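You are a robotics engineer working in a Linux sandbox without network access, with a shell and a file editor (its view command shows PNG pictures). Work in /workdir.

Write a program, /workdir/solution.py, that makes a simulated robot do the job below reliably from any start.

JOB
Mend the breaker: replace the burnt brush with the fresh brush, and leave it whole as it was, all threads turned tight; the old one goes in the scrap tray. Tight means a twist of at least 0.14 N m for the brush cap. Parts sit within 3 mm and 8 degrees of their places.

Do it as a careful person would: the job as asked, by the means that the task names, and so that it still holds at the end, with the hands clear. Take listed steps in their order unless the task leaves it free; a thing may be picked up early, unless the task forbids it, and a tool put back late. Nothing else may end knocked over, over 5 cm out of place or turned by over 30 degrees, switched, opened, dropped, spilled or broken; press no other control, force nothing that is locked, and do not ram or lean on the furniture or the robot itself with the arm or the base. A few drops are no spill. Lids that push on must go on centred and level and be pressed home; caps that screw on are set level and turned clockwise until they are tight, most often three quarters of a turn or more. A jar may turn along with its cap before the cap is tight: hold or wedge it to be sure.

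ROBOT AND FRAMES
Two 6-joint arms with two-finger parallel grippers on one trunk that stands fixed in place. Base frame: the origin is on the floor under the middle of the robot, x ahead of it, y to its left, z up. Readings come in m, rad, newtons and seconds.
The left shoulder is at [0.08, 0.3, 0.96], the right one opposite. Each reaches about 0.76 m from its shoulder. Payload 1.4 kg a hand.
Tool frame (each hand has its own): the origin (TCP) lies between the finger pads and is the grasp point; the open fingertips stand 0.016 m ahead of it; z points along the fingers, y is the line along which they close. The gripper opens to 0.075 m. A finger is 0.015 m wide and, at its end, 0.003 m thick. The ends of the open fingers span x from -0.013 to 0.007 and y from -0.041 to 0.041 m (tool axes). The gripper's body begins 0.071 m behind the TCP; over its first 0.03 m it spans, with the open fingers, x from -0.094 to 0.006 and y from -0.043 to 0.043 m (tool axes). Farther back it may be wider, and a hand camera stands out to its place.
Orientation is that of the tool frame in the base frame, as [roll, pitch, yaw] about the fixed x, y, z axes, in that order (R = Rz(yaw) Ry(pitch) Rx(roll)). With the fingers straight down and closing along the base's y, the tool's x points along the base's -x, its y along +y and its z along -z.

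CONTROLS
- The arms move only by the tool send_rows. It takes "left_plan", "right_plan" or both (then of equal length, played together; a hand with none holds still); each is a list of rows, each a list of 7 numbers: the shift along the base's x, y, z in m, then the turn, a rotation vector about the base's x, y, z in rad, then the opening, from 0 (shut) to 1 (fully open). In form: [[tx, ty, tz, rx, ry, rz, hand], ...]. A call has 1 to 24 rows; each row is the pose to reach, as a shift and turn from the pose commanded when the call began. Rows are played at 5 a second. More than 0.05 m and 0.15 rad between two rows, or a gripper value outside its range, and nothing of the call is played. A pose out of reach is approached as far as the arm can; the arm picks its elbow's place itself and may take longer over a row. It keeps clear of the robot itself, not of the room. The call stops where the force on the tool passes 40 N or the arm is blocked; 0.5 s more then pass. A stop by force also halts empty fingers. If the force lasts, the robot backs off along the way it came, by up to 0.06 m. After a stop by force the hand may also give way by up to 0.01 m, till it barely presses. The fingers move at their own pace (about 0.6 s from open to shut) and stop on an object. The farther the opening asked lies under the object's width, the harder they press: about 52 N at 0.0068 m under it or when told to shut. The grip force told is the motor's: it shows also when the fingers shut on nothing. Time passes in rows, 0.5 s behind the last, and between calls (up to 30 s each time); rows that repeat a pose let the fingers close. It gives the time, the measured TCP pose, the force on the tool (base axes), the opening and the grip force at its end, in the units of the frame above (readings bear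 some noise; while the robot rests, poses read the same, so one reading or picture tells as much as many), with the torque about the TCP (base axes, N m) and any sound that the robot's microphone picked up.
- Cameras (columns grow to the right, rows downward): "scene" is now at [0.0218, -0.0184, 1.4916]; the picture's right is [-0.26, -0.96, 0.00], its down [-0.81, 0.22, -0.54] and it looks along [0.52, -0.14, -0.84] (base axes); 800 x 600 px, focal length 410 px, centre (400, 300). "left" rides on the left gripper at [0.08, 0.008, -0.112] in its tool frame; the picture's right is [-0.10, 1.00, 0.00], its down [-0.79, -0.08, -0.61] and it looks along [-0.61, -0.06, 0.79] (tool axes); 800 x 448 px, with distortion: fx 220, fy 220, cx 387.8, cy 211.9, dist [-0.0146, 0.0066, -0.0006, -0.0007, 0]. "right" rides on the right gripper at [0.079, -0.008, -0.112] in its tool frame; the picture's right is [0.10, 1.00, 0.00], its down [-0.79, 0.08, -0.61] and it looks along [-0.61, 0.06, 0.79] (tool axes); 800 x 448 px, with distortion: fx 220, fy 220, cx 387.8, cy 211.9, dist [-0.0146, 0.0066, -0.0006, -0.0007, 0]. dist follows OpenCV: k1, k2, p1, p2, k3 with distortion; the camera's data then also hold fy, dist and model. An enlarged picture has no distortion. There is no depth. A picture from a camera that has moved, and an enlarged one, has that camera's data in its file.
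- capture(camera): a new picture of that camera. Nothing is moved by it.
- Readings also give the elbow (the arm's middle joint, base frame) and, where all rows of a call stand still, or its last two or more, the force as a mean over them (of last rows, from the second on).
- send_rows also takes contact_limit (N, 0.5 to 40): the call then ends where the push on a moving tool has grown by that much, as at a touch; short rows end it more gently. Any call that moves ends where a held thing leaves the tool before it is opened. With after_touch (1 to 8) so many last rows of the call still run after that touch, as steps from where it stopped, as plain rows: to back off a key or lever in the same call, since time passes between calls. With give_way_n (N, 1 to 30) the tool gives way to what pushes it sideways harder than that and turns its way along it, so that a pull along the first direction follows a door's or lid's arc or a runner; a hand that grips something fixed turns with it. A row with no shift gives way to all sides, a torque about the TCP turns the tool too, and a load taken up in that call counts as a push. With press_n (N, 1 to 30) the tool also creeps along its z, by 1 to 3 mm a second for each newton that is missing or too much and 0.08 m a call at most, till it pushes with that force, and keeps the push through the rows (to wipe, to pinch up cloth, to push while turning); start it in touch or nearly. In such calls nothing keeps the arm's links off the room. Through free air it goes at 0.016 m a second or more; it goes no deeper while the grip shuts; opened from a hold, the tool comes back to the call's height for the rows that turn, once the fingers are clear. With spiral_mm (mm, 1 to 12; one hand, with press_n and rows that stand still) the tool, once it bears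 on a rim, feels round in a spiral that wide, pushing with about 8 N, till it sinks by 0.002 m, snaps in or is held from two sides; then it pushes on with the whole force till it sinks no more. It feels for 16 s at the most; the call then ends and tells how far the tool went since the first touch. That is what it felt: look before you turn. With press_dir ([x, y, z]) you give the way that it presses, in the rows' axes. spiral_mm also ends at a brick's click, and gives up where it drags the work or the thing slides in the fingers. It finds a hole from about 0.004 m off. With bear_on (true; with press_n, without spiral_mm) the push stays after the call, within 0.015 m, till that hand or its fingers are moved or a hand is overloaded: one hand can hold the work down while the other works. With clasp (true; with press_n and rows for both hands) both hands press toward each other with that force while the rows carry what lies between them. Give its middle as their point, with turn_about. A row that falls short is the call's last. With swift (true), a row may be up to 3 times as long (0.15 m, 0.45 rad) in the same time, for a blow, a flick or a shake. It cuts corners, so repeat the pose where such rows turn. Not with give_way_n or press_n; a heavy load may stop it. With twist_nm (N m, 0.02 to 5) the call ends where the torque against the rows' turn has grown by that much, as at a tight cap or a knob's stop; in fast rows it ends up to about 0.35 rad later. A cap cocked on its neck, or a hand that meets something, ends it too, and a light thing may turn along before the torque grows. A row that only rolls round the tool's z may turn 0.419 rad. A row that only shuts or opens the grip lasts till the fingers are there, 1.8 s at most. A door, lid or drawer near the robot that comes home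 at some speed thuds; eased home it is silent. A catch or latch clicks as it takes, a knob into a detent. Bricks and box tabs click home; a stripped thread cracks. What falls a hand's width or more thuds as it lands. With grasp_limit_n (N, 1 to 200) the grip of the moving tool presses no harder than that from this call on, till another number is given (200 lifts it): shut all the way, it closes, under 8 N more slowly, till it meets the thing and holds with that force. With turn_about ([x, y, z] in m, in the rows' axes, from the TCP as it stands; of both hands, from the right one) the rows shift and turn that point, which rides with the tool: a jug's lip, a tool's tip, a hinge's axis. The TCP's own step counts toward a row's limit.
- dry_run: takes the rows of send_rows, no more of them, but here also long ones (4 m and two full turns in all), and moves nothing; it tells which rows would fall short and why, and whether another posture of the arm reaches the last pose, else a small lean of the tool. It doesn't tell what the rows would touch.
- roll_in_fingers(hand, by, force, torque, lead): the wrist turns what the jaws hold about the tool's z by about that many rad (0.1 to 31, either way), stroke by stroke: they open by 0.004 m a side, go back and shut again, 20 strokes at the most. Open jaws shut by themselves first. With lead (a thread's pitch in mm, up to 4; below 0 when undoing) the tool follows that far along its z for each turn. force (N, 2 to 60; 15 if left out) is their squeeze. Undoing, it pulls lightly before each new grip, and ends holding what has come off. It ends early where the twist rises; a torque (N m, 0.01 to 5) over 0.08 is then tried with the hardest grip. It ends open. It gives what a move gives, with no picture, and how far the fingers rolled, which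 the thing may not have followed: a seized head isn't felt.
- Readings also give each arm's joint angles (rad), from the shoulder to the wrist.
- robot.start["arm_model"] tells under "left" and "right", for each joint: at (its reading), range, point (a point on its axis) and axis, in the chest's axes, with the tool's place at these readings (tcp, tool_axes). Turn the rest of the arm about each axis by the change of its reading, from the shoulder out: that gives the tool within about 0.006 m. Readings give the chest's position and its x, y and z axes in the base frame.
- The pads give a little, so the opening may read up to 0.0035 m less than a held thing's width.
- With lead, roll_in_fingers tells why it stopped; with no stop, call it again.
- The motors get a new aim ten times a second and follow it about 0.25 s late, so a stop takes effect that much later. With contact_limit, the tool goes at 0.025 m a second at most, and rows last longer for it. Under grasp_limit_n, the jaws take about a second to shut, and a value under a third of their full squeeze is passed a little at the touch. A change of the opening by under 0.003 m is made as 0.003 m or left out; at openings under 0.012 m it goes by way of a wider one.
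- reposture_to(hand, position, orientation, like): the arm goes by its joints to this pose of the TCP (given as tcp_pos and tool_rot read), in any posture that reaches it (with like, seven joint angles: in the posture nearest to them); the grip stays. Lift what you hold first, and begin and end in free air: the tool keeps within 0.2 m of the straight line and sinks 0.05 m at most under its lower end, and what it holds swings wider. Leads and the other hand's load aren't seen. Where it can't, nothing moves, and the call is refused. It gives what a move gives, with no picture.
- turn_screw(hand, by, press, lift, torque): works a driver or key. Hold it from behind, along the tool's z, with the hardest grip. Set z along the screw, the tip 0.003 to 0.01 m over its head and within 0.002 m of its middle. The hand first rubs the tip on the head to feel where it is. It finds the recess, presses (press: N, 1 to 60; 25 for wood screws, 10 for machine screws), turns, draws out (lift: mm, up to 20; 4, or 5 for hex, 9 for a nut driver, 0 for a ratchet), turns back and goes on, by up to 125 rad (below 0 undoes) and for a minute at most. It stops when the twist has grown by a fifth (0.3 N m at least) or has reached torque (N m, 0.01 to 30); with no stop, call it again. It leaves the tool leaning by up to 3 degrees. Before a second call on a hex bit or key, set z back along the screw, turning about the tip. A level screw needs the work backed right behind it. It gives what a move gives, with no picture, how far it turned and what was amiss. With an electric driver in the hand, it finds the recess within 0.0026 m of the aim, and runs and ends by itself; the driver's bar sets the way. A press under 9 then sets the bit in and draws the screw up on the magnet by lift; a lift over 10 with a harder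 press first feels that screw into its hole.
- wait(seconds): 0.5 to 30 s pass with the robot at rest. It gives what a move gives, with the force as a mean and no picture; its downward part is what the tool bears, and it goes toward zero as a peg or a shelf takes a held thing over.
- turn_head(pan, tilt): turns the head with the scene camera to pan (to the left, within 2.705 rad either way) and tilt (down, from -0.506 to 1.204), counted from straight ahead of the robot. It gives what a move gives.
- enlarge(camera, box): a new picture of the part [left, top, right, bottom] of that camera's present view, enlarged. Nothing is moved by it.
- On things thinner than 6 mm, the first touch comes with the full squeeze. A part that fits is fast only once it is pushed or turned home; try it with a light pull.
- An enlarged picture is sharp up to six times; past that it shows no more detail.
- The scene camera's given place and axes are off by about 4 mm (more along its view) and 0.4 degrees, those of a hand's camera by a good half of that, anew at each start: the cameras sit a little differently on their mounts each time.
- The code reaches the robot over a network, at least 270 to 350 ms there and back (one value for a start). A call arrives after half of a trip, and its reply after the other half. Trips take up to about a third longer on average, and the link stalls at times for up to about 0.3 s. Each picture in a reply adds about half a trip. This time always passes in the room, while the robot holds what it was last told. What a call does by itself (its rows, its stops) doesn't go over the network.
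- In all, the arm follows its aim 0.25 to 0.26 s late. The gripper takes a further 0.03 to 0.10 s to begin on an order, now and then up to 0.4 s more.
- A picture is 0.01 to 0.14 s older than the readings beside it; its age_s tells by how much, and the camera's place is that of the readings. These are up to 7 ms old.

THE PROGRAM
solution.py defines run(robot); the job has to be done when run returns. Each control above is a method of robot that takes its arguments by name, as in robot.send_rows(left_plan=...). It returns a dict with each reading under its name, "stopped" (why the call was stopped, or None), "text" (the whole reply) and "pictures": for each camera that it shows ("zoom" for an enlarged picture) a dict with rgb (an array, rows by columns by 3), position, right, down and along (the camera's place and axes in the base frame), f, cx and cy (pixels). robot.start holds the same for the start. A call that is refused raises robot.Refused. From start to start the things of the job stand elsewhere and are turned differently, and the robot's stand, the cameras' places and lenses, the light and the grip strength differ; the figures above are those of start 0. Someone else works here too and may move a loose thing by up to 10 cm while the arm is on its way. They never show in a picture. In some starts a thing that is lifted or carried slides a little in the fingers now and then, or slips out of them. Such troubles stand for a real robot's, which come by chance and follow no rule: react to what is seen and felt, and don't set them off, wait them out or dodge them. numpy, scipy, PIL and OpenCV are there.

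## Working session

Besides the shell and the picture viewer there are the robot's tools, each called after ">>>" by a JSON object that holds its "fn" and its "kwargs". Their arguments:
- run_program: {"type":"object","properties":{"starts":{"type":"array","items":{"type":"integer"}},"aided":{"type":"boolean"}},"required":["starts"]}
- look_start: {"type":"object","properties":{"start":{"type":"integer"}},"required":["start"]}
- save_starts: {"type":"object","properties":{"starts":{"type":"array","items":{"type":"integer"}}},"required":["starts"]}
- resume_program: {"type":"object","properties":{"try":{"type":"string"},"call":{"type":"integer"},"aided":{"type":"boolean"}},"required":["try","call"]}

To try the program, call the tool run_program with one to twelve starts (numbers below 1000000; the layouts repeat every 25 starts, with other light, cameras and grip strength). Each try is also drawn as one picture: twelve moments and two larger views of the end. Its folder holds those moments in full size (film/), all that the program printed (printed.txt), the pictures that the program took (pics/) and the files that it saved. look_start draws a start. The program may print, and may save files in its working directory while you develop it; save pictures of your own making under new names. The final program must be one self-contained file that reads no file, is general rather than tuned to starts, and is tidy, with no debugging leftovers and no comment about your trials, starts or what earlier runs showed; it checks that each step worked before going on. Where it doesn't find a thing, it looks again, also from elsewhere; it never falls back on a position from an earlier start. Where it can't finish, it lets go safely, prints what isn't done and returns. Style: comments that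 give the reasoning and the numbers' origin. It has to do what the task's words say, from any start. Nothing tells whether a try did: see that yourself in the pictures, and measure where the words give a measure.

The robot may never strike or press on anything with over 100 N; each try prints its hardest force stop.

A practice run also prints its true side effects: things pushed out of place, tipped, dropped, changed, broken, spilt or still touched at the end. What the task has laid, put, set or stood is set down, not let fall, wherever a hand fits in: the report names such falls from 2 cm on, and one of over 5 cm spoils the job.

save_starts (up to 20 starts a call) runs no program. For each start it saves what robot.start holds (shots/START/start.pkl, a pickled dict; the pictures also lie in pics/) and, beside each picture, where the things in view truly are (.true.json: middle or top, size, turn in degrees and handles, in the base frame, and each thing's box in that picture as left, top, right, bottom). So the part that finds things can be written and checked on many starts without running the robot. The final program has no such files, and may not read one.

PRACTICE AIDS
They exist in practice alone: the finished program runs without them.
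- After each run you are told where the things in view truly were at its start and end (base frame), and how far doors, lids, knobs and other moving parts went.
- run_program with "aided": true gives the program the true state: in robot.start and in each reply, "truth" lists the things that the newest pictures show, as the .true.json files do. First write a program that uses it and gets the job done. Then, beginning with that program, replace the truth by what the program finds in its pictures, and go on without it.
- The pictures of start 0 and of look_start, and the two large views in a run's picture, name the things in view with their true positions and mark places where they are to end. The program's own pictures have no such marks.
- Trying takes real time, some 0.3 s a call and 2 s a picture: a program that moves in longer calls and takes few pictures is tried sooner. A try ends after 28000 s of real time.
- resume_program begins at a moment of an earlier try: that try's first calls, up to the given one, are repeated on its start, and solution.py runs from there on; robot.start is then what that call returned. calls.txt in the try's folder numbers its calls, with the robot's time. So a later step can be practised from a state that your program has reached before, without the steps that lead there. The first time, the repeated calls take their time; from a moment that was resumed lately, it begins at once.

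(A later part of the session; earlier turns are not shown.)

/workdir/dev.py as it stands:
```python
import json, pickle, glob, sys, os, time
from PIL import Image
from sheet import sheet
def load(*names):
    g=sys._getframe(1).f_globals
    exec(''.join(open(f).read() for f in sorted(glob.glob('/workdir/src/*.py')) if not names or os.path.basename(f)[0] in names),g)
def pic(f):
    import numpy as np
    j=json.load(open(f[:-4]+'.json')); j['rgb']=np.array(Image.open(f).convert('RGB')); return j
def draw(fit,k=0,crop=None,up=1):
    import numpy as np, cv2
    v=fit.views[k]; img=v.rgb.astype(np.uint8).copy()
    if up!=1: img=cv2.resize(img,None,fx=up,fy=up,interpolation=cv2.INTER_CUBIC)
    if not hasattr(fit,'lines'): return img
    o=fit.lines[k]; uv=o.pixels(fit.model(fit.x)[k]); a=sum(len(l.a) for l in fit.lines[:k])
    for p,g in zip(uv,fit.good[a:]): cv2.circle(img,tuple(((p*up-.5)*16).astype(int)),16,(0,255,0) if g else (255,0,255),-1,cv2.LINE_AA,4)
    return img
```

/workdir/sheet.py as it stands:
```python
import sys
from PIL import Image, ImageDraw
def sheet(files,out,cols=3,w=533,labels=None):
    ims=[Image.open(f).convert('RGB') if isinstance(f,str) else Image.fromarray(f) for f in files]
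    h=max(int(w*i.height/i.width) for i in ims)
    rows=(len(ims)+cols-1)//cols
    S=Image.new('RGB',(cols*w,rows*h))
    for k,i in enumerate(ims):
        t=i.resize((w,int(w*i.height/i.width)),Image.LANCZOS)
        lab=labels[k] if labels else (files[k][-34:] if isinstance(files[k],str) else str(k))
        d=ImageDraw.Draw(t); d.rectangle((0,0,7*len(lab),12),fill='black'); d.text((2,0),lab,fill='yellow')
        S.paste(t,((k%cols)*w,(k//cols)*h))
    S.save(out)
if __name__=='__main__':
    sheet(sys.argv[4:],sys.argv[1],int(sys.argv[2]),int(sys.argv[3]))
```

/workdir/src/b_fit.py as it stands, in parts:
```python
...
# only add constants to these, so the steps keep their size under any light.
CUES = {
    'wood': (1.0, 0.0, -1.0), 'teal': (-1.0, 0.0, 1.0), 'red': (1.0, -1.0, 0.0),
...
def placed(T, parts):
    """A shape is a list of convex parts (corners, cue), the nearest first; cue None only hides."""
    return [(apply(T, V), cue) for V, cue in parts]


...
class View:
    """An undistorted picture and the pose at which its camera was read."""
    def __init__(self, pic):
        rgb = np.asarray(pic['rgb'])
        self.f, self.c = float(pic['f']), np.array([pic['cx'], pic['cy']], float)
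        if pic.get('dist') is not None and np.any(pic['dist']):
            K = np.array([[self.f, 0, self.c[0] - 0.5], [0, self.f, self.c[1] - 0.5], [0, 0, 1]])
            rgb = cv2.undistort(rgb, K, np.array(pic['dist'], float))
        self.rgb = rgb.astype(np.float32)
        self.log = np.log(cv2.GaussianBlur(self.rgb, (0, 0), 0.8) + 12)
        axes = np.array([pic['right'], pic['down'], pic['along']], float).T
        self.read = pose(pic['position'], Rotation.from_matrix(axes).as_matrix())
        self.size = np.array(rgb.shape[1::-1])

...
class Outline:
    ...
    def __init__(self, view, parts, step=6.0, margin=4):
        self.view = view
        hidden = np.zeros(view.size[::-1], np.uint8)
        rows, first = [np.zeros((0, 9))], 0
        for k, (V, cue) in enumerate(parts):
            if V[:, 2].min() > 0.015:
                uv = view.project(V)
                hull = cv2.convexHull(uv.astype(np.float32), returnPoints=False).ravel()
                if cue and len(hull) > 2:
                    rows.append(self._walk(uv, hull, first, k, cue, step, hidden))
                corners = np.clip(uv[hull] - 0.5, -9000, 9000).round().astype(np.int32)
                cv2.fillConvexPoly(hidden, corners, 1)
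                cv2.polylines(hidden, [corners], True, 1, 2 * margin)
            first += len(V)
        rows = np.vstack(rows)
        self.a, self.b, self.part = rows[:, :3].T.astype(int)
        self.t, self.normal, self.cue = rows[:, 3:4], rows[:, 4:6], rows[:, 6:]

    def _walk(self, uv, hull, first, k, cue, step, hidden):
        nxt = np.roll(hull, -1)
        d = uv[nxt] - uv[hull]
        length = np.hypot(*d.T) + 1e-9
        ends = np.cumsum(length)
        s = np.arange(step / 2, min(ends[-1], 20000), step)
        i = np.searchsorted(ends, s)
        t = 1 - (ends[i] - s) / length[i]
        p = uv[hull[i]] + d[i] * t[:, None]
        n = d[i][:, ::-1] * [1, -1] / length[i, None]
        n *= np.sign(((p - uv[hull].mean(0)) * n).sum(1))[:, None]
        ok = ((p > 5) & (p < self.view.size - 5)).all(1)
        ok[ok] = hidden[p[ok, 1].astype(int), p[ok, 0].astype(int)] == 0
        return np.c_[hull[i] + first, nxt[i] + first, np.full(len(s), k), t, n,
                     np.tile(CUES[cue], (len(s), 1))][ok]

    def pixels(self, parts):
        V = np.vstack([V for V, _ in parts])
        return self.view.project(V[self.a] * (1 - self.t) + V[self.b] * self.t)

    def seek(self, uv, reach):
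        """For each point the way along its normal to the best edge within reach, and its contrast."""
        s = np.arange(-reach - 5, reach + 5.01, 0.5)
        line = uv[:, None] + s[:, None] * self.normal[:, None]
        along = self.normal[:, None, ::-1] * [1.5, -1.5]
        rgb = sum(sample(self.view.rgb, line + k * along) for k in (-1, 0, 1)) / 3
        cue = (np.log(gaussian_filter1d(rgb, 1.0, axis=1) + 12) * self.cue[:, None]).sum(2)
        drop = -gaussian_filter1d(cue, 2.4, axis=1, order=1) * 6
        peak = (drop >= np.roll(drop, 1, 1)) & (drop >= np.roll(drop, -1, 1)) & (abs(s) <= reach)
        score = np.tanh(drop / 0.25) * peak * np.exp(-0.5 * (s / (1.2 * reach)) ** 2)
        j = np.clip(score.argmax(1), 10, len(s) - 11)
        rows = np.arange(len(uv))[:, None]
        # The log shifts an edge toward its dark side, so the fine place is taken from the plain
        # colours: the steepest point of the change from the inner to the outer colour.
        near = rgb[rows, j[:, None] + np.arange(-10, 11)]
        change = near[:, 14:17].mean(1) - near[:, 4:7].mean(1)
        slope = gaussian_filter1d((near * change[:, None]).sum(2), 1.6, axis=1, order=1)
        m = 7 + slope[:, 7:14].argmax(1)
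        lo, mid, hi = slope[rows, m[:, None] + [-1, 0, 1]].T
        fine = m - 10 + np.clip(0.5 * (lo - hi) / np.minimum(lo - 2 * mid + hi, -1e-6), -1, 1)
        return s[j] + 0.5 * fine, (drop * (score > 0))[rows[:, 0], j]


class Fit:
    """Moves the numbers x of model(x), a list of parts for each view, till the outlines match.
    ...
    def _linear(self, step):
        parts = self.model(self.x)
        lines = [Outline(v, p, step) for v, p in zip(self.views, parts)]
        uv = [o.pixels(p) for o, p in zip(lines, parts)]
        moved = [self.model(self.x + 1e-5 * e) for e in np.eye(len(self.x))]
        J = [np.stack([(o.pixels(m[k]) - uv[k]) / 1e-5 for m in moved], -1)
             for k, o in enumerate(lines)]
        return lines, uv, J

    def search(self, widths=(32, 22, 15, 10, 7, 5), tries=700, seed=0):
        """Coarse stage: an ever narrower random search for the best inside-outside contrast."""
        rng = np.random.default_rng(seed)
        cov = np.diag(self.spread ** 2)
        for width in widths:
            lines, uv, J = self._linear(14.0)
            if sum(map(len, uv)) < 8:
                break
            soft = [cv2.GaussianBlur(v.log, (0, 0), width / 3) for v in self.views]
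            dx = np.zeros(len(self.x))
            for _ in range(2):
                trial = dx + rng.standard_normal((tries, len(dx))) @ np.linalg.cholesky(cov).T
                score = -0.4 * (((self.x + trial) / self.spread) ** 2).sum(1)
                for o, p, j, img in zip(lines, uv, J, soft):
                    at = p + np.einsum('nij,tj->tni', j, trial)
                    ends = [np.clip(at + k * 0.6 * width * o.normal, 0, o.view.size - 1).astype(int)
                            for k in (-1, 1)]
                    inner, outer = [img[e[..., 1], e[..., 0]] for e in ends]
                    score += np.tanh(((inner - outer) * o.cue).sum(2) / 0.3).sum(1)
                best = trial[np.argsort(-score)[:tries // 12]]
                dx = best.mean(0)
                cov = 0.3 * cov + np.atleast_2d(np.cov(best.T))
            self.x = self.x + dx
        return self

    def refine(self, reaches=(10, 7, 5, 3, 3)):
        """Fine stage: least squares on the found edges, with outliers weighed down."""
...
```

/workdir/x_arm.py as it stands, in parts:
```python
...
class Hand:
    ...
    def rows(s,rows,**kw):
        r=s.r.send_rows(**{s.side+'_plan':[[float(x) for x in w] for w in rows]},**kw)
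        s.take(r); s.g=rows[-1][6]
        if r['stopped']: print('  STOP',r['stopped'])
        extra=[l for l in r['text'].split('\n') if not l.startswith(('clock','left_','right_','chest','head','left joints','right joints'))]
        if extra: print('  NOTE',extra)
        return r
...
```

View /workdir/v/a.png

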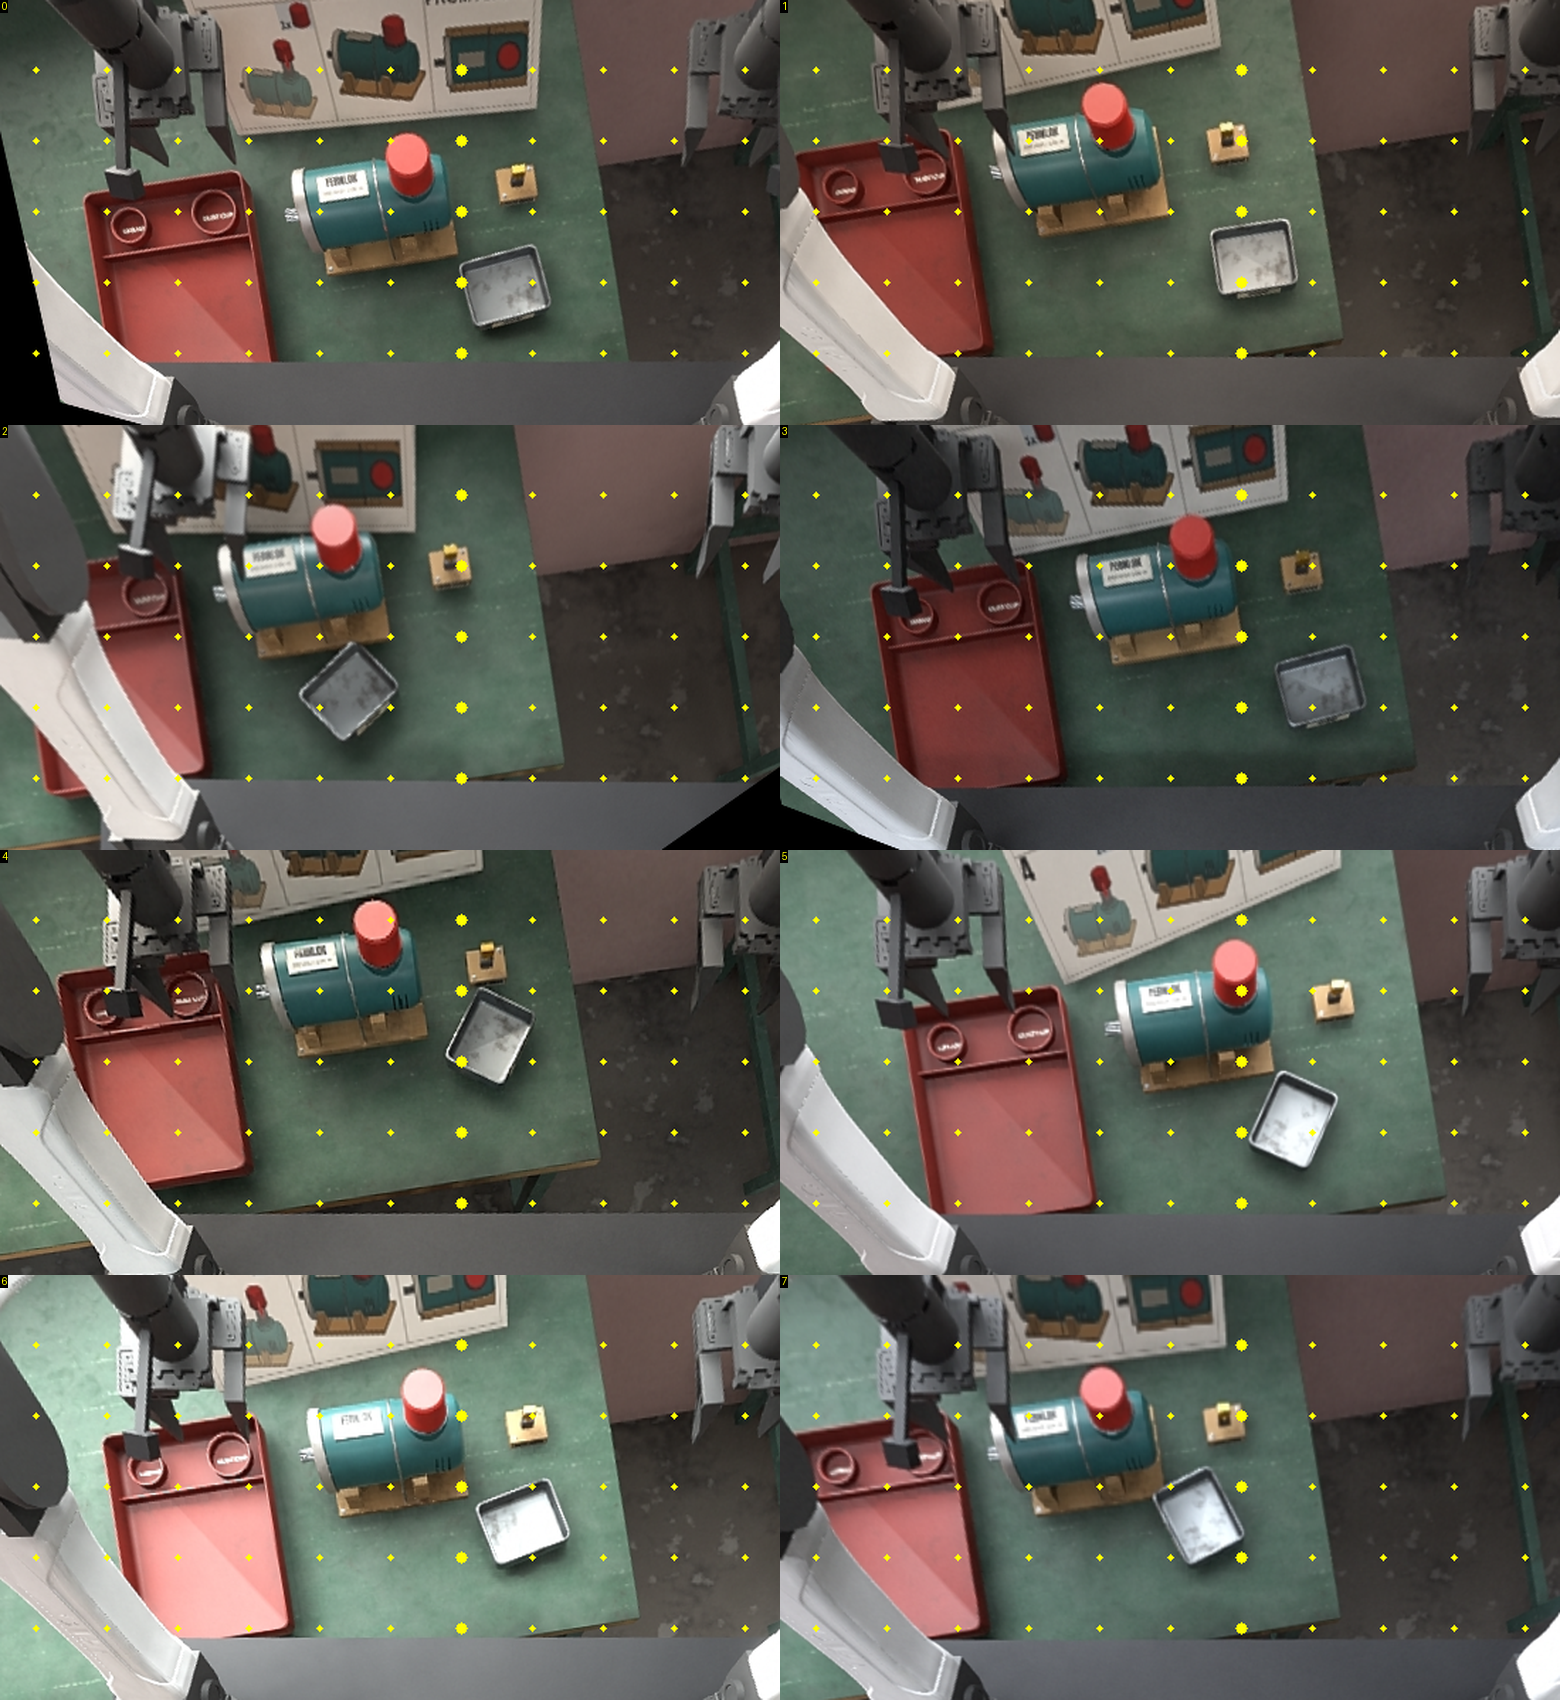

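```bash
cd /workdir && cat > src/a_geom.py <<'E'
import cv2
import numpy as np
from scipy.linalg import block_diag
from scipy.ndimage import gaussian_filter1d, map_coordinates
from scipy.spatial.transform import Rotation

MM = 0.001
DEG = np.pi / 180
UP = np.array([0.0, 0.0, 1.0])


class Trouble(Exception):
    """A step did not work out; the text says what was seen or felt."""


# ---------------------------------------------------------------- poses (4 x 4 matrices)

def pose(p=(0, 0, 0), R=None):
    T = np.eye(4)
    T[:3, 3] = p
    if R is not None:
        T[:3, :3] = R
    return T


def rot(v):
    return cv2.Rodrigues(np.array(v, float))[0]


def rotvec(R):
    return Rotation.from_matrix(R).as_rotvec()


def from_axes(axes):
    """The true rotation nearest to three rounded axes."""
    return Rotation.from_matrix(np.array(axes, float).T).as_matrix()


def inv(T):
    return pose(-T[:3, :3].T @ T[:3, 3], T[:3, :3].T)


def apply(T, P):
    return np.asarray(P, float) @ T[:3, :3].T + T[:3, 3]


def nudged(T, x):
    """T shifted by x[:3] and turned about its own origin by x[3:], both in the outer axes."""
    return pose(T[:3, 3] + x[:3], rot(x[3:6]) @ T[:3, :3])


def gap(T, goal):
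    """The nudge that takes T to goal."""
    return np.r_[goal[:3, 3] - T[:3, 3], rotvec(goal[:3, :3] @ T[:3, :3].T)]


def raised(T, dz):
    return pose(UP * dz) @ T


def turned(T, centre, angle):
    """T turned about the plumb line through centre."""
    return upright(centre, angle) @ pose(-np.asarray(centre)) @ T


def line(T, goal, step=0.035, turn=0.11):
    """Evenly spaced poses after T up to goal; the steps leave room under a row's limits."""
    d = gap(T, goal)
    n = int(np.ceil(max(norm(d[:3]) / step, norm(d[3:]) / turn, 1e-9)))
    return [nudged(T, d * (i + 1) / n) for i in range(n)]


def upright(p, yaw=0.0):
    return pose(p, rot(UP * yaw))


def yaw_of(T):
    return np.arctan2(T[1, 0], T[0, 0])


def tilt_of(T):
    return np.arccos(np.clip(T[2, 2], -1, 1))


def norm(v):
    return float(np.linalg.norm(v))


def wrap(a, period=2 * np.pi):
    return (a + period / 2) % period - period / 2


def tool_axes(heading, lean):
    """Fingers down, then leaning by `lean` toward `heading`; the jaws close level."""
    return rot(UP * heading) @ rot([0, -lean, 0]) @ np.diag([-1.0, 1.0, -1.0])


def spread(x, y, z, rx, ry, rz):
    """How far a pose may be off (one sigma), given in mm and degrees."""
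    return np.array([x * MM, y * MM, z * MM, rx * DEG, ry * DEG, rz * DEG])


E
python3 - <<'E'
s=open('src/b_fit.py').read()
a=s.index('CUES = {'); b=s.index('def box')
s=s[:a]+'''RED, TEAL, WOOD, BRASS = (1, -1, 0), (-1, 0, 1), (1, 0, -1), (0.6, 0.4, -1)
DARK, BRIGHT, WHITE, GREY = (-0.3, -0.4, -0.3), (0.3, 0.4, 0.3), (1, 0, 0), (0.8, -1.6, 0.8)
# Each cue has three mixes, of which the strongest counts: glossy parts change with the view.
CUES = {
    'red': [RED] * 3, 'teal': [TEAL] * 3, 'wood': [WOOD] * 3, 'brass': [BRASS] * 3,
    'white': [WHITE] * 3, 'bright': [BRIGHT] * 3, 'dark': [DARK] * 3,
    'black': [DARK, GREY, GREY], 'glossy': [DARK, BRIGHT, GREY],
}


'''+s[b:]
s=s.replace("""        axes = np.array([pic['right'], pic['down'], pic['along']], float).T
        self.read = pose(pic['position'], Rotation.from_matrix(axes).as_matrix())
""","""        self.read = pose(pic['position'], from_axes([pic['right'], pic['down'], pic['along']]))
""")
s=s.replace("rows, first = [np.zeros((0, 9))], 0","rows, first = [np.zeros((0, 15))], 0")
s=s.replace("self.t, self.normal, self.cue = rows[:, 3:4], rows[:, 4:6], rows[:, 6:]","self.t, self.normal, self.cue = rows[:, 3:4], rows[:, 4:6], rows[:, 6:].reshape(-1, 3, 3)")
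s=s.replace("np.tile(CUES[cue], (len(s), 1))][ok]","np.tile(np.ravel(CUES[cue]), (len(s), 1))][ok]")
s=s.replace("""        cue = (np.log(gaussian_filter1d(rgb, 1.0, axis=1) + 12) * self.cue[:, None]).sum(2)
        drop = -gaussian_filter1d(cue, 2.4, axis=1, order=1) * 6
""","""        log = np.log(gaussian_filter1d(rgb, 1.0, axis=1) + 12)
        drop = -6 * gaussian_filter1d(log, 2.4, axis=1, order=1)
        drop = np.einsum('nsc,nkc->nsk', drop, self.cue).max(2)
""")
s=s.replace("""                    score += np.tanh(((inner - outer) * o.cue).sum(2) / 0.3).sum(1)
""","""                    contrast = np.einsum('tnc,nkc->tnk', inner - outer, o.cue).max(2)
                    score += np.tanh(contrast / 0.3).sum(1)
""")
s=s.replace("moved = [self.model(self.x + 1e-5 * e) for e in np.eye(len(self.x))]","moved = [self.model(self.x + 1e-3 * e) for e in np.diag(self.spread)]")
s=s.replace("J = [np.stack([(o.pixels(m[k]) - uv[k]) / 1e-5 for m in moved], -1)","J = [np.stack([o.pixels(m[k]) - uv[k] for m in moved], -1) / (1e-3 * self.spread)")
open('src/b_fit.py','w').write(s)
E
cat > fitfing2.py <<'E'
from dev import *; load('a','b','c')
np.set_printoptions(precision=2,suppress=True,linewidth=200)
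fing=pickle.load(open('v/fing.pkl','rb')); st=pickle.load(open('shots/0/start.pkl','rb'))
MT={k:inv(pose(st[k+'_tcp_pos'],Rotation.from_euler('xyz',st[k+'_tool_rot']).as_matrix()))@View(st['pictures'][k]).read for k in('left','right')}
D=[(f[0],f[1],f[3]) for f in fing if f[1]>.01]
for i in (0,2,7,27,40,50,64,66,45):
    k,tag,r,a,b=pickle.load(open(f'v/cal/{i:02d}.pkl','rb')); D.append((k,r[k+'_gripper_width'],b))
P0=dict(t0=.0028,t1=.0077,z1=-.0114,t2=.0278,ya=0.,yb=.0016,xb=.0065); names=list(P0); n=len(names)
def fingers(P,w):
    xm=.0065+(P['xb']-.0065)*(.016-P['z1'])/.076
    a=[(.0065,0,.016),(.0065,P['t0'],.016)]
    b=[(xm,P['ya'],P['z1']),(xm,P['t1'],P['z1'])]
    c=[(P['xb'],P['yb'],-.06),(P['xb'],P['t2'],-.06)]
    return [((np.array(V)+[0,w/2,0])*[1,s,1],'dark') for V in (a+b,b+c) for s in(1,-1)]
views=[View(f[2]) for f in D]
def model(x):
    P={k:P0[k]+d for k,d in zip(names,x)}; M=dict(left=x[n:n+3],right=x[n+3:n+6])
    return [placed(inv(pose(M[f[0]])@MT[f[0]]),fingers(P,f[1])) for f in D]
x0=np.zeros(n+6); x0[n:]=np.array([-.6,-1.7,-3.2,-3.9,-1.6,2.3])*MM
ft=Fit(views,model,[.001,.002,.004,.004,.001,.002,.002]+[.002]*6,x0).refine((8,6,5,4,3,3))
print({k:round(float(P0[k]+d),4) for k,d in zip(names,ft.x)},1000*ft.x[n:],ft.share,1000*ft.spread_left)
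sheet([draw(ft,k)[150:] for k in (0,3,5,11,14,15)],'v/a.png',2,800)
E
python3 fitfing2.py
```

```text
{'t0': 0.0031, 't1': 0.0076, 'z1': -0.0116, 't2': 0.027, 'ya': 0.0009, 'yb': 0.0036, 'xb': 0.0077} [-0.12 -1.68 -3.67 -3.3  -1.59  1.44] 0.8749602290804963 [0.05 0.05 0.21 0.15 0.02 0.06 0.15 0.08 0.01 0.19 0.08 0.01 0.2 ]
```

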